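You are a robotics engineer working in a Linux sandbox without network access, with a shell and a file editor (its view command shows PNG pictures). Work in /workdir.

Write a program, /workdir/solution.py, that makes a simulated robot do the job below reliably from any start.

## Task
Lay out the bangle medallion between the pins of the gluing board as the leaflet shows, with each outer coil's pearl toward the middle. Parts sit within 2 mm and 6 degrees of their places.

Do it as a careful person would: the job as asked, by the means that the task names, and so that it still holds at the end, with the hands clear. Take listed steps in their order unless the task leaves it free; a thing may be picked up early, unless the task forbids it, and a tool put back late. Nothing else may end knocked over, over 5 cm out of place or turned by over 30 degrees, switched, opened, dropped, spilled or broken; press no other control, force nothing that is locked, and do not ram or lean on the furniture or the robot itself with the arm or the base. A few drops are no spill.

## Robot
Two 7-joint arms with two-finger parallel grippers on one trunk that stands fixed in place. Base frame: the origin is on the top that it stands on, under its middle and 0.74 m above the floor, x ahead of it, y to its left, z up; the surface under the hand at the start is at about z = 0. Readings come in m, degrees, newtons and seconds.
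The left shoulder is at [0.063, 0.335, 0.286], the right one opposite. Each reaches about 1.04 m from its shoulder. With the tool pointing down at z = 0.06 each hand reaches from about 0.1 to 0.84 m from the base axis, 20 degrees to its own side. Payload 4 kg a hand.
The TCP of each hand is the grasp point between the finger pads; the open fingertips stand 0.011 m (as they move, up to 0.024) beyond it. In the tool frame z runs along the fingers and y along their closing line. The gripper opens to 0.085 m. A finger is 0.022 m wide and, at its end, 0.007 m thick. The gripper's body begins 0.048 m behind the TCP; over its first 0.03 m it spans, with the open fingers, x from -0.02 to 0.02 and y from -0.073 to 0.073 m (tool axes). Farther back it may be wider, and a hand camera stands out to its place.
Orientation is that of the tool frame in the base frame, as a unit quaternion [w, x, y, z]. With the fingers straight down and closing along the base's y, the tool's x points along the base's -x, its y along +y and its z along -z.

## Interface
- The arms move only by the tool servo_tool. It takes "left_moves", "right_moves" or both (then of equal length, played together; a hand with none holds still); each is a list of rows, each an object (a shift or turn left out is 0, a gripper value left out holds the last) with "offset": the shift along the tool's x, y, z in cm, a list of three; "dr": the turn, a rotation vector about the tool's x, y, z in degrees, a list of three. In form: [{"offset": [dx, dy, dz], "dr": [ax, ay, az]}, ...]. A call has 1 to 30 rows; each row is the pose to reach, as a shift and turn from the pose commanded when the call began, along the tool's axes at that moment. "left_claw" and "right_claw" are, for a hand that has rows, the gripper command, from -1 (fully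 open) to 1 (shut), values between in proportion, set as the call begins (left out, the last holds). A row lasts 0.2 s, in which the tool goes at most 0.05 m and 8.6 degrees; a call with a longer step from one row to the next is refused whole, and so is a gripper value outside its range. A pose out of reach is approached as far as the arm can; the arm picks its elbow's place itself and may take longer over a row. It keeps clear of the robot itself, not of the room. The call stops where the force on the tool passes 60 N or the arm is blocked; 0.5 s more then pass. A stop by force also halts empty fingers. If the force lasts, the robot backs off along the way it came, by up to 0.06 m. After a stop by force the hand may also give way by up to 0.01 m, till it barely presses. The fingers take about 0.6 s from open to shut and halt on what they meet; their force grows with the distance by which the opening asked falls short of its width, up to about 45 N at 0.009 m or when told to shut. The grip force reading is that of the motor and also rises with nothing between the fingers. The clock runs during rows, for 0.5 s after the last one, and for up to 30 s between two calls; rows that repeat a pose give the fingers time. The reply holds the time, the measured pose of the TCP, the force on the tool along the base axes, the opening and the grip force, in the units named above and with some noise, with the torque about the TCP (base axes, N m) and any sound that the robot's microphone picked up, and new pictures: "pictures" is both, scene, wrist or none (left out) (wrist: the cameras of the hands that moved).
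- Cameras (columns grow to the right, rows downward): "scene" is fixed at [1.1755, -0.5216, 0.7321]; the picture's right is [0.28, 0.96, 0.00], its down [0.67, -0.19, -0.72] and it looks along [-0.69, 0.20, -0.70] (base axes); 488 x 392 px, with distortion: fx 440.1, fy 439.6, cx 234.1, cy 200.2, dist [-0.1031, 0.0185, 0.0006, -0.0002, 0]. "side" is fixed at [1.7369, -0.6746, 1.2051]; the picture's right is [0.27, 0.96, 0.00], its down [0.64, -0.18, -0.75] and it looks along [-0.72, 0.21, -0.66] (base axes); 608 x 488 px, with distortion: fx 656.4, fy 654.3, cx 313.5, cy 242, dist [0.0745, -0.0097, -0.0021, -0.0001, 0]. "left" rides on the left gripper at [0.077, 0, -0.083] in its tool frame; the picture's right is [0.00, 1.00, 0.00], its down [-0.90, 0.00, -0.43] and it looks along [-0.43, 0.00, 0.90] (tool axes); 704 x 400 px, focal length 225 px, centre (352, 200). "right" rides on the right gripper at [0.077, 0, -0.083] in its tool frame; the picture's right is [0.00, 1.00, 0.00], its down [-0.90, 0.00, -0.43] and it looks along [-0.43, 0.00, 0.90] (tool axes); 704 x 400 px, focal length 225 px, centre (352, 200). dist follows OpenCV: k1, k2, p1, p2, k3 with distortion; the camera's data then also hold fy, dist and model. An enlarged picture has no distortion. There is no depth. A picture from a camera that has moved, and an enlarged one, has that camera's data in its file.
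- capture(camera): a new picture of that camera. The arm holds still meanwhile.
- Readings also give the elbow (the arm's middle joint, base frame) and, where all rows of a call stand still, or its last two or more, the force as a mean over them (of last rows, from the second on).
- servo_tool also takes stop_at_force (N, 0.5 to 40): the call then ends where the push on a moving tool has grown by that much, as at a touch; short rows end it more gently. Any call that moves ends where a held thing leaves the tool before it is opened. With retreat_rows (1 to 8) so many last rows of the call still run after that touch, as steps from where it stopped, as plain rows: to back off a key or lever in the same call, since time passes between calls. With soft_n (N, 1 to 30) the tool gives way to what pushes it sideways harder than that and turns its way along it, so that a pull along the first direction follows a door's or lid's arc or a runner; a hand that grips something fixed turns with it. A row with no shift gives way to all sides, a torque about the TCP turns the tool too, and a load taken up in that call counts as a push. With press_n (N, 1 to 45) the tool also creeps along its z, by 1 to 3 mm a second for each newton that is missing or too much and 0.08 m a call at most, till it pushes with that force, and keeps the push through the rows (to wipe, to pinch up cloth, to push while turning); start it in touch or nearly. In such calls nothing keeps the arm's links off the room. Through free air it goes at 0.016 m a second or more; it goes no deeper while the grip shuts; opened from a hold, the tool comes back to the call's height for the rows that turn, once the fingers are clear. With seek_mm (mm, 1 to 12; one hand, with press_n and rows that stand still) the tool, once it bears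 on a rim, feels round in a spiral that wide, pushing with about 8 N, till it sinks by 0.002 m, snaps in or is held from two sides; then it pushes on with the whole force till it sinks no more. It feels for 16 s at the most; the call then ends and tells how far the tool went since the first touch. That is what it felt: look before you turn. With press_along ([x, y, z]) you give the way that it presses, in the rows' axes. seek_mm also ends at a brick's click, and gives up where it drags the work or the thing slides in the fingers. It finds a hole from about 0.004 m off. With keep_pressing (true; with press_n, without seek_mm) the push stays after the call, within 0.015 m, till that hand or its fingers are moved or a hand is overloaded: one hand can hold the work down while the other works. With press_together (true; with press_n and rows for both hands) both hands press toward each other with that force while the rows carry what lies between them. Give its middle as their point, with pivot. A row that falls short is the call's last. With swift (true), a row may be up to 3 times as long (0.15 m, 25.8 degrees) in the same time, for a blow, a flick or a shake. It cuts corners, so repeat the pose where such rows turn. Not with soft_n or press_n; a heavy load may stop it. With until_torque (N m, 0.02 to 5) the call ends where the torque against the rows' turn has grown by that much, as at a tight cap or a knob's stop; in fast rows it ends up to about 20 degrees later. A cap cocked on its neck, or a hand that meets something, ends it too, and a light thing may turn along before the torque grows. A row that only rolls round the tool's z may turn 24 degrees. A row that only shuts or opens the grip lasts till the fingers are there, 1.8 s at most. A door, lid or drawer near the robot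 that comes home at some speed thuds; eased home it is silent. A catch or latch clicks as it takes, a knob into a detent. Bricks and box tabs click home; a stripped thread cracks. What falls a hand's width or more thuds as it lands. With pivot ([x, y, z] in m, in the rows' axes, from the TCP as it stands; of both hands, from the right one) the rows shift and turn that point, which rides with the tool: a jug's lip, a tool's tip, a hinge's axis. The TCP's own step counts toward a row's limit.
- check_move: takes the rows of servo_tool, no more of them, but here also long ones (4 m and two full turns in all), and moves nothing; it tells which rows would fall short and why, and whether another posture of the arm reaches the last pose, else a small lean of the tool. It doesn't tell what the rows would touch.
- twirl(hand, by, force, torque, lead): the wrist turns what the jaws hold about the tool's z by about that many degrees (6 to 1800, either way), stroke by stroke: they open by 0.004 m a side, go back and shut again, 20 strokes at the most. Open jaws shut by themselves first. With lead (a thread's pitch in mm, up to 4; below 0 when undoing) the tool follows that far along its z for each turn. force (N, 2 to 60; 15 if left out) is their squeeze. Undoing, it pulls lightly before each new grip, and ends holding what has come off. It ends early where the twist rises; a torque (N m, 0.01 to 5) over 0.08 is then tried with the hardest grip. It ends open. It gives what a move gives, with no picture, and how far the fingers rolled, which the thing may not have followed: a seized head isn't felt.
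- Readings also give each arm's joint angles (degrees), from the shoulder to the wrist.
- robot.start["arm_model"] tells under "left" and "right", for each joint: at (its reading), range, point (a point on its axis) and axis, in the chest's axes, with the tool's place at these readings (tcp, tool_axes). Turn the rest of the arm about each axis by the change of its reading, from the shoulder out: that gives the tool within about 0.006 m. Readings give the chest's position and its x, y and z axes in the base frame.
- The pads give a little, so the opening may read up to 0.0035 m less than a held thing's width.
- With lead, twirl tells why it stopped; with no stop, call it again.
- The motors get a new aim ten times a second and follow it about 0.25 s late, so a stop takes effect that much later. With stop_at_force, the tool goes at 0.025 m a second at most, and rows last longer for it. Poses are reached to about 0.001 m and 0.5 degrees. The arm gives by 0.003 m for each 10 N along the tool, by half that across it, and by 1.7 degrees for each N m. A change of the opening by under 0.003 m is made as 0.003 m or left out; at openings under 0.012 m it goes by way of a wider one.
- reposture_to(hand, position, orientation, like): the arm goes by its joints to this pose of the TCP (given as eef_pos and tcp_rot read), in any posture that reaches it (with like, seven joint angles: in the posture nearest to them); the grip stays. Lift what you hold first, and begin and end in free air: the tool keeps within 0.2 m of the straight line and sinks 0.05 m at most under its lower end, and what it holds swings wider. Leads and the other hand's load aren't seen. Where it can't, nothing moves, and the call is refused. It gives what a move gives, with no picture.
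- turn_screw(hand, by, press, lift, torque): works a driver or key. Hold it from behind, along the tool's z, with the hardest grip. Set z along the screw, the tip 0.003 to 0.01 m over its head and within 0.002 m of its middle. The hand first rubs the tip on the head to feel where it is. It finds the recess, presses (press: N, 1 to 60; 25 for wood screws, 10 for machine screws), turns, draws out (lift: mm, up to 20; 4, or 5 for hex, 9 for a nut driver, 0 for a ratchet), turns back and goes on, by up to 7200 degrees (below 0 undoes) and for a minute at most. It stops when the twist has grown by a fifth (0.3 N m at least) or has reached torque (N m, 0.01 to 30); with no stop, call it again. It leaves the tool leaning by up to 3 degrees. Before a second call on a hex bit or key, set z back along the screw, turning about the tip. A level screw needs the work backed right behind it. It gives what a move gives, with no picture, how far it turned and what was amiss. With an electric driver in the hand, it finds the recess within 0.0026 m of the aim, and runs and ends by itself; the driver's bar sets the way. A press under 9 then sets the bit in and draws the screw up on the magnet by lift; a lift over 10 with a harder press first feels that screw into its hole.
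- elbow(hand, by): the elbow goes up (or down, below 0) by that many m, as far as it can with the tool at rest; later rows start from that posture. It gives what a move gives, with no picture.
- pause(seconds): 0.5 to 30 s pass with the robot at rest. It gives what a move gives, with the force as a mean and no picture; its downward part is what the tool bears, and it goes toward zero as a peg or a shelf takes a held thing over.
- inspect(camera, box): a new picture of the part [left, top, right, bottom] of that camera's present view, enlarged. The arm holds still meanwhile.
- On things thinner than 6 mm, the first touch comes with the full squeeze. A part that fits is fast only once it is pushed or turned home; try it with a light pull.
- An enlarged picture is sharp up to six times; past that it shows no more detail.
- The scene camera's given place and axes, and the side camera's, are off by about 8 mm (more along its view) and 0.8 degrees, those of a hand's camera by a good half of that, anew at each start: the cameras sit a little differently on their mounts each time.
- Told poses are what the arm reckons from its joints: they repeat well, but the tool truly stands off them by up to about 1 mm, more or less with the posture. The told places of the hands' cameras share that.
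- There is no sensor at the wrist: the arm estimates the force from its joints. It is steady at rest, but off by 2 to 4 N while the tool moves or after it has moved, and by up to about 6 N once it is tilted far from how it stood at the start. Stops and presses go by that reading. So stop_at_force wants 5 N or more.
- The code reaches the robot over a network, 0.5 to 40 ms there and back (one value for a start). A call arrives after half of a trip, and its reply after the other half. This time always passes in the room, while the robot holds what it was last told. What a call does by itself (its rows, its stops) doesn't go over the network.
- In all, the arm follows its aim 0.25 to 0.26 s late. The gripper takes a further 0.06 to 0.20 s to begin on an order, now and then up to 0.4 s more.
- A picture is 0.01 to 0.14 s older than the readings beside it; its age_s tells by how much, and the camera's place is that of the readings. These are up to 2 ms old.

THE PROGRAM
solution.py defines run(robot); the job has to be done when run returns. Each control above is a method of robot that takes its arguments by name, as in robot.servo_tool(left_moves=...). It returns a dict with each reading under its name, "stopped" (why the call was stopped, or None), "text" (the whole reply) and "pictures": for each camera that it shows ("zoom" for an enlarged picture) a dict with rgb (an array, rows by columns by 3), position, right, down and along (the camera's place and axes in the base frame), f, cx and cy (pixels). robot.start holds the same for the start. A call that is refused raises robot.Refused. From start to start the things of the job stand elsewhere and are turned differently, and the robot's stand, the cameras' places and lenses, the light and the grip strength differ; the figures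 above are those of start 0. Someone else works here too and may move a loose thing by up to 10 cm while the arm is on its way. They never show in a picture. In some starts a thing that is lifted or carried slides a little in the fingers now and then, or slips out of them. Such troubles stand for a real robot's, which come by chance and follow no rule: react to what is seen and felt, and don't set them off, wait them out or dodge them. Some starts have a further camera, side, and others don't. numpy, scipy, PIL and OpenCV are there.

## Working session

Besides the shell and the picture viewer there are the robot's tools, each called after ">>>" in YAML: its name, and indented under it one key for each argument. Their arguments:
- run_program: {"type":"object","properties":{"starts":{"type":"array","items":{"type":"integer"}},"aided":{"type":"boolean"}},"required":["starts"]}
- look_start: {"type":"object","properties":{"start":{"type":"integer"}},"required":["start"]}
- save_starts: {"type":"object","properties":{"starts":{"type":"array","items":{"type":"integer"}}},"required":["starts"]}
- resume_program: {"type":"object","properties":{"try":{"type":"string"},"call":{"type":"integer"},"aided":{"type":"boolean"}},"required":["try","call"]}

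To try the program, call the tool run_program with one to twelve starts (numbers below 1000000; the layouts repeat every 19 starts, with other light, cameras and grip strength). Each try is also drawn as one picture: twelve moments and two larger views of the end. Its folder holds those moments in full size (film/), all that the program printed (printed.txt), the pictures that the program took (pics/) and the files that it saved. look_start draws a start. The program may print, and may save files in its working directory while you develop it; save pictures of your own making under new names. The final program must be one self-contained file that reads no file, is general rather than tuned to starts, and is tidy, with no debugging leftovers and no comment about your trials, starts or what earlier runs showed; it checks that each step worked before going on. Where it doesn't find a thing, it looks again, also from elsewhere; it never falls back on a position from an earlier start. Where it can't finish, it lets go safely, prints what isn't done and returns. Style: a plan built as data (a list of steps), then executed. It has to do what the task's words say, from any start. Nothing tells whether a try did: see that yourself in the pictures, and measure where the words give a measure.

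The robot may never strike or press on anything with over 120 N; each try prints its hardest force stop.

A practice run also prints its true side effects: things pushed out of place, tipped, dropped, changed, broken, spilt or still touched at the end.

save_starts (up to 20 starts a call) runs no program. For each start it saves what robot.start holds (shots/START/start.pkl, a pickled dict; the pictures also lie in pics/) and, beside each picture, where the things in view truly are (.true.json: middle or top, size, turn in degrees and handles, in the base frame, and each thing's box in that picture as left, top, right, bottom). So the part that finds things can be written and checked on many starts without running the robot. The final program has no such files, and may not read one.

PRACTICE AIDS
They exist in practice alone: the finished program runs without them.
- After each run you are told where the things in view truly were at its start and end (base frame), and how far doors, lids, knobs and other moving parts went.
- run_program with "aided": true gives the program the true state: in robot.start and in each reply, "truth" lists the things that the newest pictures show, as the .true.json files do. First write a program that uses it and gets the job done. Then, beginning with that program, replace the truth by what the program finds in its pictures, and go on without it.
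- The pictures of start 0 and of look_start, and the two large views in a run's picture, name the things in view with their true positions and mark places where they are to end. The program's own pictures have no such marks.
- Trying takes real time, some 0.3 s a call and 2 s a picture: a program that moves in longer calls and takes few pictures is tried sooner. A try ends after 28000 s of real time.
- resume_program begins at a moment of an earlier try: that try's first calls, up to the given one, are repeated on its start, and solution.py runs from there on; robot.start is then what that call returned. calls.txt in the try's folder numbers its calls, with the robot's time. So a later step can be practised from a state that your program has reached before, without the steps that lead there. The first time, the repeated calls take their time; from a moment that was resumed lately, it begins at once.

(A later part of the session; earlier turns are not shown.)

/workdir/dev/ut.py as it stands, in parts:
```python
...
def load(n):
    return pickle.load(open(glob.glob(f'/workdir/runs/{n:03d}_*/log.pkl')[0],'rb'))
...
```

```bash
cd /workdir; cat src/45_parts.py; diff <(cat dev/src_038/*.py) <(cat src/*.py)
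```

```text
# ---------------------------------------------------------------- the parts

# A part's frame lies in the middle of its foot; a coil's x points to its pearl.
# The groove between a coil's turns: its radius at every 6 degrees.
GROOVE = np.array([
    937, 962, 990, 1012, 1019, 1033, 1059, 1078, 1087, 1096, 1105, 1119, 1127, 1130, 1132, 1132, 1141, 1145, 1135,
    1131, 1132, 1131, 1123, 1114, 1107, 1094, 1084, 1075, 1066, 1061, 1054, 1044, 1036, 1037, 1039, 1038, 1040,
    1046, 1060, 1075, 1075, 1068, 1070, 1074, 1080, 1084, 1084, 1080, 1078, 1082, 1092, 1098, 1087, 1084, 1088,
    1103, 1116, 1118, 1126, 1137, 1153, 1181, 1192, 1204, 1219, 1234, 1240, 1246, 1258, 1269, 1287, 1285, 1291,
    1302, 1307, 1308, 1318, 1325, 1324, 1315, 1311, 1312, 1315, 1304, 1294, 1289, 1279, 1273, 1278, 1262, 1255,
    1248, 1250, 1242, 1238, 1240, 1246, 1259, 1260, 1258, 1258, 1263, 1268, 1267, 1261, 1262, 1261, 1263, 1260,
    1257, 1254, 1249, 1256, 1268, 1269, 1271, 1285, 1299, 1317, 1324, 1344, 1368, 1385, 1423]) / 100
GROOVE_ANGLES = -86.6 + 6.0 * np.arange(len(GROOVE))
GROOVE_HEIGHT = 9.8
GROOVE_POINTS = GROOVE[:, None] * toward(GROOVE_ANGLES) + GROOVE_HEIGHT * Z
# Ways in which a fallen coil may lie on other things.
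TUMBLES = np.array([pose(5 * Z), pose(10 * Z)] + [
    pose((2 + lean / 4) * Z, lean * toward(way)) for lean in (12, 24, 36, 48) for way in range(0, 360, 720 // lean)])
BANGLE_BORE = 30.5
REST_HEIGHT = 16.0
STAND_HEIGHT = 12.0


@dataclass(frozen=True, eq=False)
class Mark:
    """How a part shows from above: a ring whose tone is higher than in the rings beside it."""
    tone: tuple
    ring: tuple
    beside: tuple       # the last of these lies outside the part
    contrast: float
    warm: tuple         # the usual range of the ring's own colour; sunlight or shade may take it beyond
    pink: tuple
    height: float
    wound: bool = False     # whether lines run round it, which tell it even among its like


@dataclass(frozen=True, eq=False)
class Kind:
    name: str
    body: tuple         # pairs of radius and height
    levels: tuple       # the heights at which it may lie, likeliest first
    mark: Mark
    curves: list
    width: float        # between the pads
    waist: float        # the height at which the pads take it
    bite: float         # how far inside the pads' edges that point should lie
    lowest: float       # how low the fingertips may go
    graze: float = 0.0  # how far they may press into what it lies on
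    force: float = 12   # the least with which the pads should press
    share: float = 0.3  # of its curves, what has to be seen
    reaches: tuple = (3, 1.5, 0.8, 0.6)
    slant: float = 3    # the angle from above at which it is best measured
    ball: bool = False
    elusive: bool = False   # easily mistaken from afar and easily knocked, so it is sought before the work begins

    @property
    def radius(self):
        return self.body[0][0]


@dataclass(eq=False)
class Part:
    kind: Kind
    frame: np.ndarray
    traced: bool = False    # whether its place is known from more than a survey


def tube(radius, height, girth, tone, contrast):
    return [circle(radius, 90, height * Z, tone=tone, contrast=contrast, side=side, swell=side * girth)
            for side in (1, -1)]


def ball(radius, height, tone, contrast):
    return [circle(0, 72, height * Z, tone=tone, contrast=contrast, side=1, swell=radius)]


CENTRE = Kind(
    "centre piece", ((33.5, 1.2), (15, 11)), (0, BOARD_HEIGHT),
    Mark(PINK, (19, 31), ((0, 13), (36, 42)), 0.2, (0, 0.5), (0.5, 1.2), 1),
    [circle(33.15, 120, 0.6 * Z, tone=PINK, contrast=0.2, side=1, swell=0.4)],
    width=29.5, waist=8, bite=4.5, lowest=2.5)
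COIL = Kind(
    "coil", ((15, 10),), (0, BOARD_HEIGHT),
    Mark(BROWN, (9, 14), ((19, 25),), 0.2, (0.3, 1.1), (-0.5, -0.09), 8, wound=True),
    [Curve(GROOVE_POINTS, unit(np.gradient(GROOVE_POINTS, axis=0)))],
    width=29.5, waist=9, bite=4, lowest=1, share=0.72, reaches=(0.8, 0.6, 0.5))
BANGLE = Kind(
    "bangle", ((33.5, 3),), (REST_HEIGHT, 0, BOARD_HEIGHT + 10),
    Mark(GREEN, (30.5, 33.5), ((26, 29), (35, 38)), 0.1, (-1.5, 0.4), (-4, -0.15), 1.5),
    tube(31.95, 1.5, 1.25, GREEN, 0.25),
    width=66.8, waist=1.5, bite=3.3, lowest=-4, graze=2.3, share=0.45, reaches=(3, 1.6, 1.2), slant=25)
PEARL = Kind(
    "pearl", ((4.5, 9),), (STAND_HEIGHT, 0, BOARD_HEIGHT),
    Mark(BRIGHT, (0, 3), ((5.5, 8.5),), 0.1, (0, 0.5), (-0.25, 0.15), 4.5),
    ball(4.45, 4.5, None, 0.15),
    width=8.8, waist=4.5, bite=1.8, lowest=2.5, share=0.45, reaches=(2, 1, 0.6), ball=True, elusive=True)
RING = Kind(
    "hanging ring", ((24, 7),), (0, BOARD_HEIGHT),
    Mark(WARM, (17.5, 23.5), ((10, 15), (26, 31)), 0.2, (0.8, 2.5), (-0.9, 0.3), 3.5),
    tube(20.5, 3.5, 3.5, WARM, 0.2),
    width=48, waist=3.5, bite=2.5, lowest=0.8)
POMPOM = Kind(
    "pompom", ((22, 40),), (0, BOARD_HEIGHT),
    Mark(RED, (0, 19), ((27, 35),), 0.8, (1, 3), (1, 3), 17),
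    ball(21.5, 15.5, RED, 0.3),
    width=38, waist=17, bite=8, lowest=5, force=5, reaches=(6, 5, 5), ball=True)


def spot(view, kind, around, half, step=1.0):
    """Where the view shows the kind's mark near a level frame: pairs of (score, frame), odd colours last."""
    mark = kind.mark
    chart = Chart(view, raised(around, mark.height), half, step)
    tone = chart.tone(mark.tone)
    score = chart.band(tone, *mark.ring) - np.max([chart.band(tone, *ring) for ring in mark.beside], 0)
    if mark.wound:
        score += 8 * (chart.roundness(mark.ring[0] - 2, mark.ring[1] + 2.5) - 0.2)
    colours, whole = chart.band(chart.logs, *mark.ring), chart.band(chart.seen, *mark.ring)
    spokes = toward(np.arange(48) * 7.5)[:, :2] / step
    found = []
    for cell in chart.peaks(score, 12, mark.contrast):
        tints = np.array([WARM, PINK]) @ colours[tuple(cell)]
        oddness = np.abs(tints - np.clip(tints, *np.transpose([mark.warm, mark.pink]))) @ (1, 2)
        if whole[tuple(cell)] > 0.8 and oddness < 0.45:
            ring, outside = (chart.read(tone, cell + np.multiply.outer(np.linspace(*radii, 5), spokes)).mean(0)
                             for radii in (mark.ring, mark.beside[-1]))
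            weakest = (ring - outside).reshape(8, -1).mean(1).min()
            merit = (score[tuple(cell)] + 2 * weakest) / 3 - 5 * (oddness > 0) - oddness
            found.append((merit, raised(chart.frame_at(cell), -mark.height)))
    return sorted(found, key=lambda pair: -pair[0])


def top_bangle(views, seat, guess):
    """The pose of the uppermost of the bangles stacked about a seat, from views on opposite sides; or None."""
    curves = [replace(curve, upper=True, swell=1.5 * curve.side) for curve in BANGLE.curves]
    ways = np.arange(6) * 60.0
    starts = [guess, seat, raised(seat, -3), *(seat @ pose(2 * toward(ways) + 3 * Z, 6 * toward(ways - 90)))]
    found = best_fit(fit(views, curves, start, (3, 3, 8, 0.01), (3, 1.6, 1)) for start in starts)
    return found if found.share > BANGLE.share else None


def find_foot(views, middle):
    """The way from a pompom's middle to its flat foot, where no strands stand out; None if the views don't show it."""
    turn, slope = lattice(np.arange(0, 360, 6), np.arange(0, 127, 6)).T
    ways, total, weight = level(middle, turn) @ about(Y, slope), 0.1, np.full(len(turn), 0.1)
    cap = unit(np.vstack([Z + radius * toward(np.arange(0, 360, 3.6 / radius)) for radius in (0.1, 0.2, 0.3, 0.4)]))
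    for view in views:
        red, grain = np.float32(view.logs @ RED > 1), view.grain(middle)
        fine, coarse = (cv2.GaussianBlur(red * view.logs[..., 0], (0, 0), blur / grain)
                        / (cv2.GaussianBlur(red, (0, 0), blur / grain) + 1e-3) for blur in (0.3, 1))
        facing = ways[:, :3, 2] @ unit(origin(view.camera) - middle)
        # Edge on, the foot shows as a gap in the outline; face on, as a smooth patch that lies deeper.
        pixels = view.pixels(apply(ways, np.multiply.outer(20 - 7 * np.maximum(facing, 0), cap)))
        strands = cv2.remap(red * np.abs(fine - coarse), np.float32(pixels), None, cv2.INTER_LINEAR).mean(1)
        say = np.clip(facing + 0.2, 0, 1)
        total, weight = total + say * strands / (np.median(strands[facing > 0]) + 1e-6), weight + say
    roughness = total / weight
    return ways[roughness.argmin(), :3, 2] if roughness.min() < 0.38 else None


def align_groove(view, guess, doubt):
    """The coil's pose near the guess at which its groove lies on the darkest lines."""
    chart = Chart(view, guess @ pose(GROOVE_HEIGHT * Z), 15 + doubt, 0.25)
    bright = chart.tone(BRIGHT)
    lines = np.clip(cv2.GaussianBlur(bright, (0, 0), 3) - cv2.GaussianBlur(bright, (0, 0), 0.7), -0.2, 0.2)
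    reach, best = int(15 / chart.step), (-np.inf, guess)
    for yaw in range(0, 360, 8):
        pattern = np.zeros((2 * reach + 1,) * 2, np.float32)
        pattern[tuple(np.rint(apply(about(Z, yaw), GROOVE_POINTS)[:, :2] / chart.step).astype(int).T + reach)] = 1
        _, score, _, (column, row) = cv2.minMaxLoc(cv2.matchTemplate(lines, pattern, cv2.TM_CCORR))
        if score > best[0]:
            best = (score, chart.frame_at((row + reach, column + reach), yaw) @ pose(-GROOVE_HEIGHT * Z))
    return best[1]


def groove_turn(view, frame):
    """How far a coil is turned from the frame, told by the ends and the bends of its groove."""
    def bends(unwound):
        blurs = [ndimage.gaussian_filter(unwound, (1, width), mode=("wrap", "nearest")) for width in (1.5, 6)]
        lines = np.clip(blurs[0] - blurs[1], -0.25, 0.25)
        return np.fft.rfft(lines - ndimage.gaussian_filter1d(lines, 7, axis=0, mode="wrap"), axis=0)

    radii, angles = np.arange(7, 16, 0.1), np.arange(GROOVE_ANGLES[0] - 3, GROOVE_ANGLES[-1] + 4).astype(int)
    pattern = np.zeros((360, len(radii)))
    beside = radii - np.interp(angles, GROOVE_ANGLES, GROOVE)[:, None]
    np.add.at(pattern, angles % 360, -0.6 * np.exp(-5 * beside ** 2))
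    points = apply(frame, toward(np.arange(360.0))[:, None] * radii[:, None] + GROOVE_HEIGHT * Z)
    seen = np.nan_to_num(view.colours(points) @ BRIGHT)
    return wrapped(np.fft.irfft((bends(seen) * bends(pattern).conj()).sum(1), 1440).argmax() / 4)


def locate(view, kind, guess, doubt=4.0):
    """The part's pose within the doubt of the guess, or None if the view doesn't show it there."""
    def refine(start, lean):
        return fit([view], kind.curves, start, (3, 0.1 if kind.ball else 3, lean, 0.01), kind.reaches)

    hub = kind.curves[0].points[0]
    sight = unit(origin(inverse(guess) @ view.camera) - hub)
    if kind.ball and sight[2] < 0.55:
        # From the side, a ball's outline tells its height rather than its distance: turn it to face the camera.
        swivel = pose(hub, np.degrees(np.arccos(sight[2])) * unit(np.cross(Z, sight))) @ pose(-hub)
        found = locate(view, kind, guess @ swivel, doubt)
        return found and replace(found, frame=found.frame @ inverse(swivel))
    if kind is COIL:
        starts = [align_groove(view, guess, doubt)]
    else:
        count = round(doubt / kind.reaches[0] / 1.5)
        ticks = np.arange(-count, count + 1) * doubt / max(count, 1)
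        starts = guess @ pose(lattice(ticks, ticks, [0]))
    lean = 0.01 if kind.ball else 8
    found = best_fit(refine(start, lean) for start in starts)
    plain = refine(pose(origin(found.frame - guess)) @ guess @ about(Z, yaw_of(inverse(guess) @ found.frame)), 0.01)
    if plain.count > 0.9 * found.count:
        found, lean = plain, 0.01
    for _ in range(3 if kind is COIL else 0):
        found = refine(found.frame @ about(Z, groove_turn(view, found.frame)), lean)
    middle = origin(found.frame @ pose(kind.waist * Z))
    facing = unit(origin(view.camera) - middle) @ found.frame[:3, 2]
    needed = kind.share * (np.clip(facing / 0.8, 0.8, 1) ** 1.5 if kind is COIL else 1)
    if kind is PEARL and np.median(view.colours(middle + lattice([-2, 0, 2], [-2, 0, 2], [0])[None]) @ RED) > 0.18:
        return None
    return found if found.share > needed and found.count > 15 else None


510a511,529
> def find_foot(views, middle):
>     """The way from a pompom's middle to its flat foot, where no strands stand out; None if the views don't show it."""
>     turn, slope = lattice(np.arange(0, 360, 6), np.arange(0, 127, 6)).T
>     ways, total, weight = level(middle, turn) @ about(Y, slope), 0.1, np.full(len(turn), 0.1)
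>     cap = unit(np.vstack([Z + radius * toward(np.arange(0, 360, 3.6 / radius)) for radius in (0.1, 0.2, 0.3, 0.4)]))
>     for view in views:
>         red, grain = np.float32(view.logs @ RED > 1), view.grain(middle)
>         fine, coarse = (cv2.GaussianBlur(red * view.logs[..., 0], (0, 0), blur / grain)
>                         / (cv2.GaussianBlur(red, (0, 0), blur / grain) + 1e-3) for blur in (0.3, 1))
>         facing = ways[:, :3, 2] @ unit(origin(view.camera) - middle)
>         # Edge on, the foot shows as a gap in the outline; face on, as a smooth patch that lies deeper.
>         pixels = view.pixels(apply(ways, np.multiply.outer(20 - 7 * np.maximum(facing, 0), cap)))
>         strands = cv2.remap(red * np.abs(fine - coarse), np.float32(pixels), None, cv2.INTER_LINEAR).mean(1)
>         say = np.clip(facing + 0.2, 0, 1)
>         total, weight = total + say * strands / (np.median(strands[facing > 0]) + 1e-6), weight + say
>     roughness = total / weight
>     return ways[roughness.argmin(), :3, 2] if roughness.min() < 0.38 else None
> 
> 
898c917
<     Step("pompom", POMPOM, pose(NEST), play=1.3, pinched=True),
---
>     Step("pompom", POMPOM, pose(NEST), play=1.1, pinched=True),
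906a926,927
> WIDEST_TURN = 80.0                      # about a level axis, in one hold
> ALL_ROUND = ((3, None), (48, 55), (48, 135), (48, 225), (48, 305))      # the slants and twists of views from all sides
926a948
>         self.tumbled = False    # whether its part has fallen, and is one that may then lie on its side or its head
1109,1110c1131,1133
<         tools = arm.viewpoint(origin(frame), distance, heading, tilt, np.clip(slant - tilt, 3, 30))
<         cost = arm.strain(tools) + distance / 25 + np.abs(arm.twist_of(tools) - (twist or arm.twist_of(arm.tool))) / 60
---
>         tools = arm.viewpoint(origin(frame), distance, heading, tilt, np.clip(slant - tilt, 3, max(slant, 30)))
>         astray = np.abs(arm.twist_of(tools) - (twist or arm.twist_of(arm.tool)))
>         cost = arm.strain(tools) + distance / 25 + astray / (15 if twist else 60)
1369a1393,1410
>     def right(self, step):
>         """Bring a fallen pompom to its seat and turn it there, hold by hold, till its foot is hidden; gives it."""
>         for _ in range(7):
>             part, seat = self.find(step), self.board @ step.seat
>             if apart(part.frame, seat) < 20:
>                 middle = pose(origin(part.frame) + POMPOM.waist * Z)
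>                 views = [self.look_down_at(middle, 30, slant, twist) for slant, twist in ALL_ROUND]
>                 foot = find_foot(filter(None, views), origin(middle))
>                 if foot is None:
>                     self.tumbled = False
>                     return part
>                 lean = min(np.degrees(np.arccos(-foot[2])), WIDEST_TURN)
>                 part.frame = middle @ about(toward(bearing(foot) - 90), lean) @ pose(-POMPOM.waist * Z)
>             self.pick(step, part)
>             self.place(replace(step, seat=raised(step.seat, 5))).frame = self.board @ step.seat
>             self.arm.move(raised(self.arm.aim, 20), pace=10)
>         raise Setback("it doesn't come to stand on its foot")
> 
1371c1412
<         """Shut the fingers about the seat from two sides; that centres a fluffy part better than sight can."""
---
>         """Shut the fingers lightly about the seat from two sides; that centres a fluffy part better than sight can."""
1382c1423
<                 arm.grasp(kind.width, kind.force)
---
>                 arm.set_opening(kind.width + 1)
1411c1452
<         part = self.find(step)
---
>         part = self.right(step) if self.tumbled else self.find(step)
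1434c1475
<             self.held = None
---
>             self.held, self.tumbled = None, held.kind is POMPOM
1448c1489
<         self.grips, self.awkward, setbacks, shaken = [], [], 0, False
---
>         self.grips, self.awkward, self.tumbled, setbacks, shaken = [], [], False, 0, False
```

```bash
cd /workdir; ls runs | tail -8; for s in 91 84 82 73; do echo "=== $s"; cat runs/044_start$s/printed.txt | cut -c1-220 | tail -22; done; grep -h "grip\|STOPPED\|== upset\|!!" runs/044_start84/trace.txt | cut -c1-230 | tail -50
```

```text
043_start81
043_start84
043_start91
043_start94
044_start73
044_start82
044_start84
044_start91
=== 91
pompom: it doesn't lie on its seat yet.
pompom: it doesn't lie on its seat yet.
(55,) tilts [55, 0, 0, 0] end (0, [0.556, -0.39, 0.035]) 
pompom: it doesn't lie on its seat yet.
(80, 70) tilts [147, 98, 14, 3] end (0, [0.557, -0.39, 0.035]) 
pompom: the arm stopped short (stopped in row 10 (right hand): the arm was blocked (upper arm on something outside); the commanded pose is now the measured one).
(80,) tilts [78, 78, 0] end (0, [0.557, -0.39, 0.035]) 
(60, 60, 60) tilts [180, 101, 8] end (0, [0.556, -0.391, 0.035]) 
pompom: it doesn't lie on its seat yet.
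(60, 62) tilts [123, 77, 0, 0] end (0, [0.557, -0.391, 0.035]) 
pompom: it doesn't lie on its seat yet.
pompom: it doesn't lie on its seat yet.
drop tilts [97, 100, 14, 0, 0] end (0, [0.557, -0.39, 0.035]) 
pompom: it doesn't lie on its seat yet.
drop tilts [112, 123, 55, 0, 0] end (0, [0.557, -0.39, 0.035]) 
real 980 s, 343 pictures
=== 84
pompom: it found no way there; nothing moved.
pompom: it found no way there; nothing moved.
pompom: it found no way there; nothing moved.
pompom: it found no way there; nothing moved.
pompom: it found no way there; nothing moved.
pompom: it found no way there; nothing moved.
pompom: it found no way there; nothing moved.
      ~^^^^^^^^^^^^^
  File "solution.py", line 1480, in recover
    arm.straighten()
    ~~~~~~~~~~~~~~^^
  File "solution.py", line 729, in straighten
    self.reply = self.robot.reposture_to(hand=self.side, position=place, orientation=turn, like=joints)
                 ~~~~~~~~~~~~~~~~~~~~~~~^^^^^^^^^^^^^^^^^^^^^^^^^^^^^^^^^^^^^^^^^^^^^^^^^^^^^^^^^^^^^^^
           ~~~~~~~~~~~~^^
Refused: it found no way there; nothing moved

real 815 s, 277 pictures
=== 82
coil 5: it doesn't lie on its seat yet.
pompom: it doesn't lie on its seat yet.
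pompom: it found no way there; nothing moved.
pompom: it is no longer where it was.
(55,) tilts [55, 55, 52, 0] end (0, [0.591, -0.425, 0.035]) 
(80, 70) tilts [147, 95, 5] end (0, [0.591, -0.426, 0.035]) 
pompom: it doesn't lie on its seat yet.
(80,) tilts [78, 13, 0] end (0, [0.592, -0.426, 0.035]) 
pompom: it is no longer where it was.
(60, 60, 60) tilts [147, 78, 78, 0] end (0, [0.591, -0.425, 0.035]) 
pompom: it doesn't go down between the pins.
(60, 62) tilts [123, 78, 77, 0] end (0, [0.592, -0.426, 0.035]) 
pompom: it doesn't lie on its seat yet.
pompom: it doesn't lie on its seat yet.
pompom: it doesn't lie on its seat yet.
drop tilts [125, 124, 72, 0, 0, 0, 0] end (0, [0.593, -0.425, 0.035]) 
drop tilts [58, 55, 0] end (0, [0.592, -0.425, 0.035]) 
real 1052 s, 377 pictures
=== 73
pompom: it found no way there; nothing moved.
pompom: it found no way there; nothing moved.
pompom: it found no way there; nothing moved.
pompom: it found no way there; nothing moved.
pompom: it found no way there; nothing moved.
pompom: it found no way there; nothing moved.
pompom: it found no way there; nothing moved.
      ~^^^^^^^^^^^^^
  File "solution.py", line 1480, in recover
    arm.straighten()
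    ~~~~~~~~~~~~~~^^
  File "solution.py", line 729, in straighten
    self.reply = self.robot.reposture_to(hand=self.side, position=place, orientation=turn, like=joints)
                 ~~~~~~~~~~~~~~~~~~~~~~~^^^^^^^^^^^^^^^^^^^^^^^^^^^^^^^^^^^^^^^^^^^^^^^^^^^^^^^^^^^^^^^
           ~~~~~~~~~~~~^^
Refused: it found no way there; nothing moved

real 488 s, 170 pictures
  grip p[547.9 566.4  31.7] h65 tw40 lean0 wr542 op 42.5 held [ 5.8 -0.  30. ] cpu 4.2
  grip p[444.9 500.2  48.3] h140 tw117 lean0 wr425 op 42.5 held [ 7.8 -0.  30. ] cpu 0.7
  grip p[460.9 276.9  32.2] h105 tw113 lean0 wr409 op 51.0 held [-0.  -0.  32.1] cpu 0.5
== upset (55,)
  grip p[421.7 525.2  50.2] h140 tw94 lean25 wr381 op 51.0 held [ 8.5 -0.3 31.8] cpu 2.2
  grip p[431.6 515.6  49.7] h-65 tw287 lean25 wr433 op 51.0 held [13.6  0.3 28.7] cpu 5.9
  grip p[435.1 510.9  49.4] h-65 tw293 lean35 wr450 op 51.0 held [10.2  0.3 30.7] cpu 5.2
== upset (80, 70)
  grip p[419.7 519.6  50.3] h-170 tw155 lean25 wr285 op 51.0 held [15.1 -0.2 26.8] cpu 2.6
  grip p[414.7 526.1  50.2] h-175 tw146 lean25 wr291 op 51.0 held [13.2  0.5 29.1] cpu 3.6
  grip p[413.1 523.7  50.3] h-175 tw147 lean25 wr288 op 51.0 held [13.2  0.5 29.1] cpu 3.7
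  grip p[436.3 517.6  50.2] h-25 tw321 lean25 wr513 op 51.0 held [15.1 -0.3 26.8] cpu 15.5
  grip p[438.9 517.3  50.9] h-25 tw321 lean25 wr515 op 51.0 held [15.1 -0.3 26.8] cpu 13.9
  grip p[438.5 513.9  50.4] h150 tw135 lean20 wr490 op 51.0 held [-15.9  -0.   25.6] cpu 14.5
  grip p[438.2 513.6  50.7] h150 tw135 lean20 wr489 op 51.0 held [-17.   -0.   23.6] cpu 18.0
== upset (80,)
  grip p[421.  531.6  47.9] h120 tw61 lean50 wr471 op 51.0 held [ 6.2  0.2 31.8] cpu 11.3
  grip p[425.1 511.9  47.9] h-95 tw272 lean45 wr349 op 51.0 held [ 8.6  0.3 31. ] cpu 5.6
  grip p[426.7 508.2  46.3] h-95 tw278 lean55 wr359 op 51.0 held [ 4.9  0.3 32.5] cpu 6.0
== upset (60, 60, 60)
  grip p[428.2 521.2  52.5] h-125 tw208 lean0 wr419 op 51.0 held [-15.9   0.2  25.6] cpu 1.1
  grip p[429.8 528.6  48.7] h80 tw41 lean25 wr509 op 51.0 held [ 8.6  6.1 30.5] cpu 4.0
  grip p[422.1 528.6  50.3] h110 tw62 lean30 wr460 op 51.0 held [ 8.5  0.4 31.8] cpu 3.9
  grip p[427.1 523.4  50.6] h95 tw53 lean25 wr479 op 51.0 held [ 9.8  0.1 31. ] cpu 1.8
  grip p[418.5 520.   50.9] h-180 tw141 lean25 wr297 op 51.0 held [15.1  0.  26.8] cpu 4.3
  grip p[418.4 524.5  50.2] h-160 tw169 lean20 wr306 op 51.0 held [17.   0.6 25.6] cpu 2.2
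    STOPPED None p[442.  525.8  57.8] h-169 tw171 lean58 wr686 goal p[439.5 524.3  50.3] h-169 tw171 lean60 wr690 q [-18.  78.   9.  42.   4. 117.  12.] F [-1.1 -0.2  2.1]
    STOPPED None p[441.6 525.6  65.9] h-169 tw171 lean58 wr685 goal p[439.7 524.   60.1] h-169 tw171 lean60 wr689 q [-16.  77.  14.  43.   1. 118.  14.] F [-2.5 -0.5  2.2]
!! place the arm stopped short (out of reach)
    STOPPED None p[442.4 525.4  79.7] h-169 tw171 lean57 wr682 goal p[441.4 525.3  93. ] h-169 tw171 lean58 wr683 q [-14.  75.  20.  44.  -3. 118.  17.] F [-1.   2.   1.4]
!! recover the arm stopped short (out of reach)
  grip p[434.5 525.8  61.5] h-140 tw199 lean25 wr299 op 51.0 held [16.2  1.2 24.8] cpu 8.0
  grip p[426.8 524.   62.7] h-140 tw199 lean25 wr292 op 51.0 held [16.2  1.2 24.8] cpu 7.4
  grip p[424.4 521.4  63. ] h-140 tw199 lean25 wr289 op 51.0 held [16.2  1.2 24.8] cpu 8.8
    STOPPED stopped in row 4 (left hand): the held thing left the tool; the commanded pose is now the measured one p[424.4 520.7  62.6] h-140 tw199 lean25 wr288 goal p[424.3 520.9  62.6] h-140 tw199 lean25 wr289 q [-14.  30.  10. 
== upset (60, 62)
  grip p[434.4 515.6  50.4] h-40 tw311 lean30 wr500 op 51.0 held [ 8.5  0.5 31.8] cpu 4.6
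  grip p[438.4 517.6  50.5] h-40 tw311 lean30 wr505 op 51.0 held [ 9.   0.3 31.5] cpu 5.4
  grip p[416.5 533.8  47.8] h125 tw64 lean50 wr452 op 51.0 held [ 6.2 -0.3 31.8] cpu 13.1
```

```bash
cd /workdir; for s in 84 73; do echo "== $s"; tail -60 runs/044_start$s/trace.txt | grep -v "^ *File\|~~\|Traceback\|recovered" | cut -c1-240 | head -36; done; grep -n "no way" -B3 runs/044_start82/trace.txt | head
```

```text
== 84
    elbow [131. 595. 605.] -> [170. 562. 619.] dt 1.5 tool moved [ 0.1 -0.5  0. ] None q [-63.  38. -16. 117. -40.  35. -54.]
  view 267 check_board c963 t1310 p[420.1 527.8  79.5] h-40 tw268 lean32 wr389 q [-63  38 -16 117 -40  35 -54] F [-1.3  0.  -0.1] op 38.9/13
    board [487.74 461.09  18.19] -44.81 share 0.26/151
  view 268 check_hold c964 t1310 p[420.1 527.8  79.4] h-40 tw268 lean32 wr389 q [-63  38 -16 117 -40  35 -54] F [-1.3  0.  -0.1] op 38.9/13
    locate pompom at [438.3 512.9  57.1] yaw 26.1 lean 68.2 moved [ 0.5  1.  -0.5] 0.0 share 0.88/63 TRUTH d[ 14.3 -12.1] z27 tilt 116
    locate pompom at [427.3 522.3  47.3] yaw 0.2 lean 0.4 moved [ 0.5  1.  -0.5] 0.0 share 0.88/63 TRUTH d[ 3.3 -2.7] z17 tilt 116
    held [ 9.1  1.2 32. ]
    lower True err [ 0.1 -0.1 -0. ] F [-2.1  0.   1. ]
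  view 269 check_hold c972 t1315 p[419.7 526.8  55.6] h-40 tw268 lean32 wr384 q [-64  41 -17 118 -42  31 -50] F [-2.1  0.   1. ] op 38.9/13
    locate pompom at [438.  512.3  33.1] yaw 25.9 lean 67.9 moved [-0.1  0.2 -0.1] -0.0 share 0.90/65 TRUTH d[ 14.  -11.7] z26 tilt 116
    locate pompom at [427.  521.7  23.4] yaw 0.2 lean 0.4 moved [-0.1  0.2 -0.1] 0.0 share 0.90/65 TRUTH d[ 3.  -2.3] z16 tilt 116
    held [ 9.3  1.3 32.1]
== pompom
  view 270 look_down_at c977 t1322 p[438.6 454.5 100.9] h-80 tw263 lean0 wr416 q [-17  29   2 112  -1  39 -81] F [0.2 0.8 1.2] op 84.8/0
    locate pompom at [423.2 524.3  18.6] yaw -44.7 lean 0.0 moved [-3.4  3.1  0. ] 0.0 share 0.89/64 TRUTH d[ 0.2 -0.7] z15 tilt 123
    locate pompom at [423.2 524.3  18.1] yaw -0.0 lean 0.0 moved [-3.4  3.1  0.1] -0.0 share 0.90/65 TRUTH d[ 0.2 -0.7] z14 tilt 123
    made out [423.2  524.32  18.06   0.    -0.    -0.  ] cpu 0.2
  view 271 look_down_at c979 t1323 p[435.1 457.2 116.8] h-80 tw262 lean0 wr418 q [-18  26   2 112  -1  41 -80] F [-0.1 -0.2  0.3] op 84.8/0
    elbow [192. 594. 586.] -> [241. 487. 632.] dt 2.3 tool moved [-0.8 -0.7  0.4] None q [-40.  35. -13. 111.  -4.  34.  92.]
  view 272 look_down_at c983 t1331 p[443.  489.2  70.3] h120 tw90 lean10 wr418 q [-40  35 -13 111  -4  34  92] F [ 0.   0.6 -0.2] op 84.8/0
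  view 273 look_down_at c985 t1332 p[458.3 503.8  69.5] h150 tw121 lean10 wr413 q [-33  34  -5 113 -12  29  70] F [-0.2 -0.8  1.9] op 84.8/0
    elbow [332. 380. 603.] -> [301. 423. 618.] dt 1.4 tool moved [-0.5 -0.2 -0.5] None q [-20.  38.  19. 107. -19.  39. -30.]
  view 274 look_down_at c989 t1338 p[431.3 569.1  62.6] h-100 tw228 lean0 wr446 q [-20  38  19 107 -19  39 -30] F [0.3 0.8 0.8] op 84.8/0
    elbow [312. 369. 621.] -> [273. 420. 638.] dt 1.4 tool moved [0.3 0.2 0.1] None q [-22.  33.  17. 117. -18.  33. -99.]
  view 275 look_down_at c992 t1342 p[383.8 547.   62.7] h-30 tw297 lean0 wr396 q [-22  33  17 117 -18  33 -99] F [0.3 0.3 1.6] op 84.8/0
  grip p[416.5 533.8  47.8] h125 tw64 lean50 wr452 op 51.0 held [ 6.2 -0.3 31.8] cpu 13.1
  view 276 pick c997 t1365 p[417.1 534.4  72.3] h125 tw64 lean50 wr451 q [-51  51  16 105 122 -72 -18] F [-2.3 -0.3  0. ] op 50.8/0
    locate pompom at [425.  520.5  19.5] yaw 0.1 lean 10.4 moved [-0.7 -0.3 -0.1] 0.0 share 0.85/61 TRUTH d[ 2.  -4.5] z15 tilt 123
    locate pompom at [432.4 510.4  32. ] yaw 28.8 lean 80.0 moved [-0.7 -0.3 -0.1] 0.0 share 0.85/61 TRUTH d[  9.4 -14.6] z28 tilt 123
    lower True err [ 0.1 -0.4 -0.2] F [-2.9  0.  -1.6]
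    picked op 39.6/14 [ 6.1 -0.4 31.4]
    try: _run(_Proxy(robot))
    job.work(step, LAYING); job.find = find
    _STEP[0]=step.name; _say('==',step.name); return _work(self,step,strict)
    self.recover()
    try: r=f(self,*a,**k)
== 73
    picked op 38.4/21 [ 8.4  0.2 31.2]
  view 160 check_board c584 t826 p[ 569.4 -388.8   79. ] h-173 tw190 lean35 wr688 q [ -4  68  -1  42   7 105   9] F [-0.3  0.5 -0.3] op 38.4/20
    board [ 497.09 -450.42   18.61] -135.11 share 0.37/214
  view 161 check_hold c585 t826 p[ 569.1 -389.1   78.6] h-173 tw190 lean35 wr688 q [ -4  68  -1  42   7 105   9] F [-0.3  0.5 -0.3] op 38.4/20
    locate pompom at [ 544.  -393.6   60. ] yaw 1.0 lean 75.0 moved [ 0.3 -0.8 -0.1] 0.0 share 0.89/64 TRUTH d[-15.   -2.6] z26 tilt 100
    locate pompom at [ 558.8 -391.3   48.5] yaw 7.2 lean 0.3 moved [ 0.3 -0.8 -0.1] -0.0 share 0.89/64 TRUTH d[-0.2 -0.3] z15 tilt 100
    held [ 8.7  0.7 30.7]
    lower True err [-0.  -0.   0.1] F [-1.5 -0.1 -1.2]
  view 162 check_hold c592 t832 p[ 568.  -388.    54.2] h-172 tw190 lean35 wr685 q [ -4  70  -1  43   7 102   9] F [-1.5 -0.1 -1.2] op 38.4/20
    locate pompom at [ 543.2 -392.6   35.4] yaw 2.2 lean 74.8 moved [ 0.2 -0.  -0.1] 0.0 share 0.88/63 TRUTH d[-14.8  -2.6] z25 tilt 100
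    locate pompom at [ 558.  -390.    23.9] yaw 7.7 lean 0.3 moved [ 0.2 -0.  -0.1] 0.0 share 0.88/63 TRUTH d[-0.  0.] z14 tilt 100
    held [ 9.   0.7 30.7]
  view 163 look_down_at c597 t838 p[ 489.9 -389.7   99. ] h180 tw187 lean0 wr451 q [-11  32  -4 106   3  42   5] F [-1.6  0.8  0.7] op 85.1/0
    locate pompom at [ 558.1 -385.    18.2] yaw -135.1 lean 0.0 moved [ 0.6  5.2 -0.1] -0.0 share 0.78/56 TRUTH d[ 1.1 -0. ] z11 tilt 101
    locate pompom at [ 558.  -385.    17.9] yaw -0.0 lean 0.0 moved [ 0.5  5.2 -0.1] -0.0 share 0.78/56 TRUTH d[1. 0.] z11 tilt 101
    made out [ 558.1  -385.01   18.24    0.     -0.   -135.08] cpu 0.2
  view 164 look_down_at c599 t840 p[ 489.3 -384.9  116.8] h180 tw186 lean0 wr455 q [-10  30  -4 105   3  45   4] F [-0.8 -1.5  0.6] op 85.1/0
    elbow [ 358. -244.  571.] -> [ 350. -292.  588.] dt 1.3 tool moved [-0.2  0.3 -0.2] None q [   8.   44.   22.   93.   -8.   51. -116.]
  view 165 look_down_at c603 t846 p[ 531.8 -415.9   70.1] h50 tw55 lean10 wr516 q [   8   44   22   93   -8   51 -116] F [-1.4 -2.  -0.3] op 85.1/0
  view 166 look_down_at c605 t849 p[ 584.1 -415.9   70. ] h130 tw135 lean10 wr500 q [ -6  41   0  96  13  37 -54] F [-1.3  0.1  0.9] op 85.1/0
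    elbow [ 357. -448.  559.] -> [ 357. -402.  575.] dt 1.4 tool moved [ 0.1  0.4 -0.4] None q [-12.  47. -17.  86.  16.  50.  31.]
  view 167 look_down_at c609 t855 p[ 592.9 -355.5   62.3] h-140 tw222 lean0 wr541 q [-12  47 -17  86  16  50  31] F [-0.9 -0.7 -0.2] op 85.1/0
    elbow [ 334. -450.  582.] -> [ 333. -340.  606.] dt 2.1 tool moved [-0.6  0.7 -0.5] None q [ -1.  40.   1.  98.  -0.  42. 112.]
  view 168 look_down_at c612 t859 p[ 542.4 -341.7   62.4] h-70 tw290 lean0 wr490 q [ -1  40   1  98   0  42 112] F [-0.7  0.4  0.4] op 85.1/0
  grip p[ 547.6 -389.9   48. ] h-155 tw235 lean50 wr316 op 51.0 held [ 6.2  0.3 31.8] cpu 4.9
    elbow [ 249. -636.  505.] -> [ 278. -484.  611.] dt 5.3 tool moved [ 0.   0.3 -0.1] None q [-34.  40. -25. 117.  57. -21. -16.]
  view 169 pick c617 t877 p[ 548.  -389.3   72.1] h-155 tw235 lean50 wr315 q [-40  46 -13 131  54 -40   3] F [-1.2 -0.7  2.5] op 51.1/0
    locate pompom at [ 561.  -384.6   19.4] yaw -1.4 lean 8.1 moved [-0.6 -0.6 -0.2] -0.0 share 0.75/54 TRUTH d[4.  0.4] z12 tilt 101
    locate pompom at [ 572.8 -378.8   32.1] yaw -44.7 lean 80.0 moved [-0.6 -0.6 -0.2] -0.0 share 0.75/54 TRUTH d[15.8  6.2] z25 tilt 101
    lower True err [-0.1 -0.3  0.1] F [-0.6 -1.3  3. ]
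    picked op 39.1/20 [ 6.4 -0.2 32. ]
    try: _run(_Proxy(robot))
    job.work(step, LAYING); job.find = find
    _STEP[0]=step.name; _say('==',step.name); return _work(self,step,strict)
    self.recover()
    try: r=f(self,*a,**k)
```

```bash
cd /workdir; for s in 84 73 82; do grep -n "reposture" runs/044_start$s/calls.txt | head -4 | cut -c1-400; done; tail -5 runs/044_start84/calls.txt | cut -c1-300; grep -c reposture runs/0[34]*/calls.txt | grep -v ":0"
```

```text
310:310 362.6 s reposture_to
328:328 392.8 s reposture_to
345:345 419.6 s reposture_to
434:434 603.3 s reposture_to
171:171 214.3 s reposture_to
323:323 442.7 s reposture_to
377:377 517.0 s reposture_to
423:423 601.5 s reposture_to
131:131 151.0 s reposture_to
171:171 218.1 s reposture_to
197:197 263.1 s reposture_to
244:244 335.9 s reposture_to
1016 1380.1 s servo_tool
1017 1381.0 s servo_tool
1018 1381.9 s servo_tool
1019 1382.9 s servo_tool
1020 1383.8 s servo_tool
runs/033_start39/calls.txt:11
runs/036_start81/calls.txt:2
runs/036_start82/calls.txt:2
runs/039_start87/calls.txt:1
runs/043_start81/calls.txt:3
runs/043_start84/calls.txt:1
runs/043_start91/calls.txt:1
runs/043_start94/calls.txt:1
runs/044_start73/calls.txt:5
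runs/044_start82/calls.txt:9
runs/044_start84/calls.txt:8
runs/044_start91/calls.txt:7
```

```bash
cd /workdir/dev; cat env.py sub.py; python - <<'E'
import pickle,glob
s=pickle.load(open(sorted(glob.glob('../shots/*/start.pkl'))[0],'rb'))
m=s['arm_model']['right']
for k,v in m.items(): print(k,v)
E
```

```text
import sys,time,pickle,json,glob
for _f in sorted(glob.glob('/workdir/src/*.py')): exec(compile(open(_f).read(),_f,'exec'))
from ut import load,sheet
np.set_printoptions(precision=2,suppress=True,linewidth=170)
def six(T): return np.r_[origin(T),turn_of(T)]
def overlay(view,curves,frame,col=(0,255,255),im=None):
    im=view.rgb.copy() if im is None else im
    for c in curves:
        P=apply(frame,c.points); P=P+c.swell*unit(np.cross(c.tangents@frame[:3,:3].T,origin(view.camera)-P))
        for u in view.pixels(P): cv2.circle(im,tuple(int(x) for x in np.rint(u*8)),8,col,-1,cv2.LINE_AA,3)
    return im
def views(run,only=None):
    d='/workdir/runs/'+run
    out=[]
    fs=sorted((f for f in glob.glob(d+'/pics/*.png') if not f.split('/')[-1].startswith('000')),key=lambda f:int(f.split('/')[-1].split('_')[0]))
    E=pickle.load(open(d+'/views.pkl','rb'))
    if len(fs)!=len(E): print('pics',len(fs),'views',len(E))
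    for n,e in enumerate(E):
        if only and not only(n,e): out.append(None); continue
        t=e['told']; v=View(dict(rgb=cv2.imread(fs[n])[...,::-1] if len(fs)==len(E) else cv2.imdecode(e['png'],1),position=origin(t)/1000,right=t[:3,0],down=t[:3,1],along=t[:3,2],f=e['focal'][0],cx=e['middle'][0],cy=e['middle'][1]),e['mount'],e['cast'])
        v.e=e; v.tag=e['tag']; out.append(v)
    return out
def truth(s):
    T={}
    for f in sorted(glob.glob(f'/workdir/shots/{s%19}/pics/*.true.json')):
        for t in json.load(open(f))['things']: T[(t['name'],tuple(t['centre']))]=t
    return [(t['name'],1000*np.array(t['centre']),t['yaw']) for t in T.values()]
def sub(f,a,b):
    f='/workdir/src/'+f; s=open(f).read(); assert s.count(a)==1,(f,s.count(a),a); open(f,'w').write(s.replace(a,b))
def cut(f,a,b,new):
    f='/workdir/src/'+f; s=open(f).read(); assert s.count(a)==1,(f,s.count(a),a); i=s.index(a); j=s.index(b,i+1); open(f,'w').write(s[:i]+new+s[j:])
at [-19.29, 14.66, 22.71, 90.73, -5.76, 75.75, -137.19]
range [[-175.0, 175.0], [-126.0, 126.0], [-175.0, 175.0], [2.0, 145.0], [-175.0, 175.0], [-117.0, 117.0], [-175.0, 175.0]]
point [[0.06, -0.33, -0.1283], [0.0582, -0.3351, 0.0], [0.1064, -0.3587, 0.2036], [0.1608, -0.3715, 0.4065], [0.3133, -0.5039, 0.3546], [0.3889, -0.5735, 0.3286], [0.389, -0.5735, 0.1611]]
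axis [[0.0, 0.0, 1.0], [0.3304, 0.9439, 0.0], [-0.2389, 0.0836, -0.9674], [0.6573, 0.7472, -0.0977], [-0.7117, 0.6582, 0.2457], [0.6789, 0.7342, -0.0005], [0.0, 0.0006, 1.0]]
slides [False, False, False, False, False, False, False]
tcp [0.389, -0.5736, 0.0191]
tool_axes [[-1.0, -0.0009, 0.0], [-0.0009, 1.0, -0.0006], [0.0, -0.0006, -1.0]]
```

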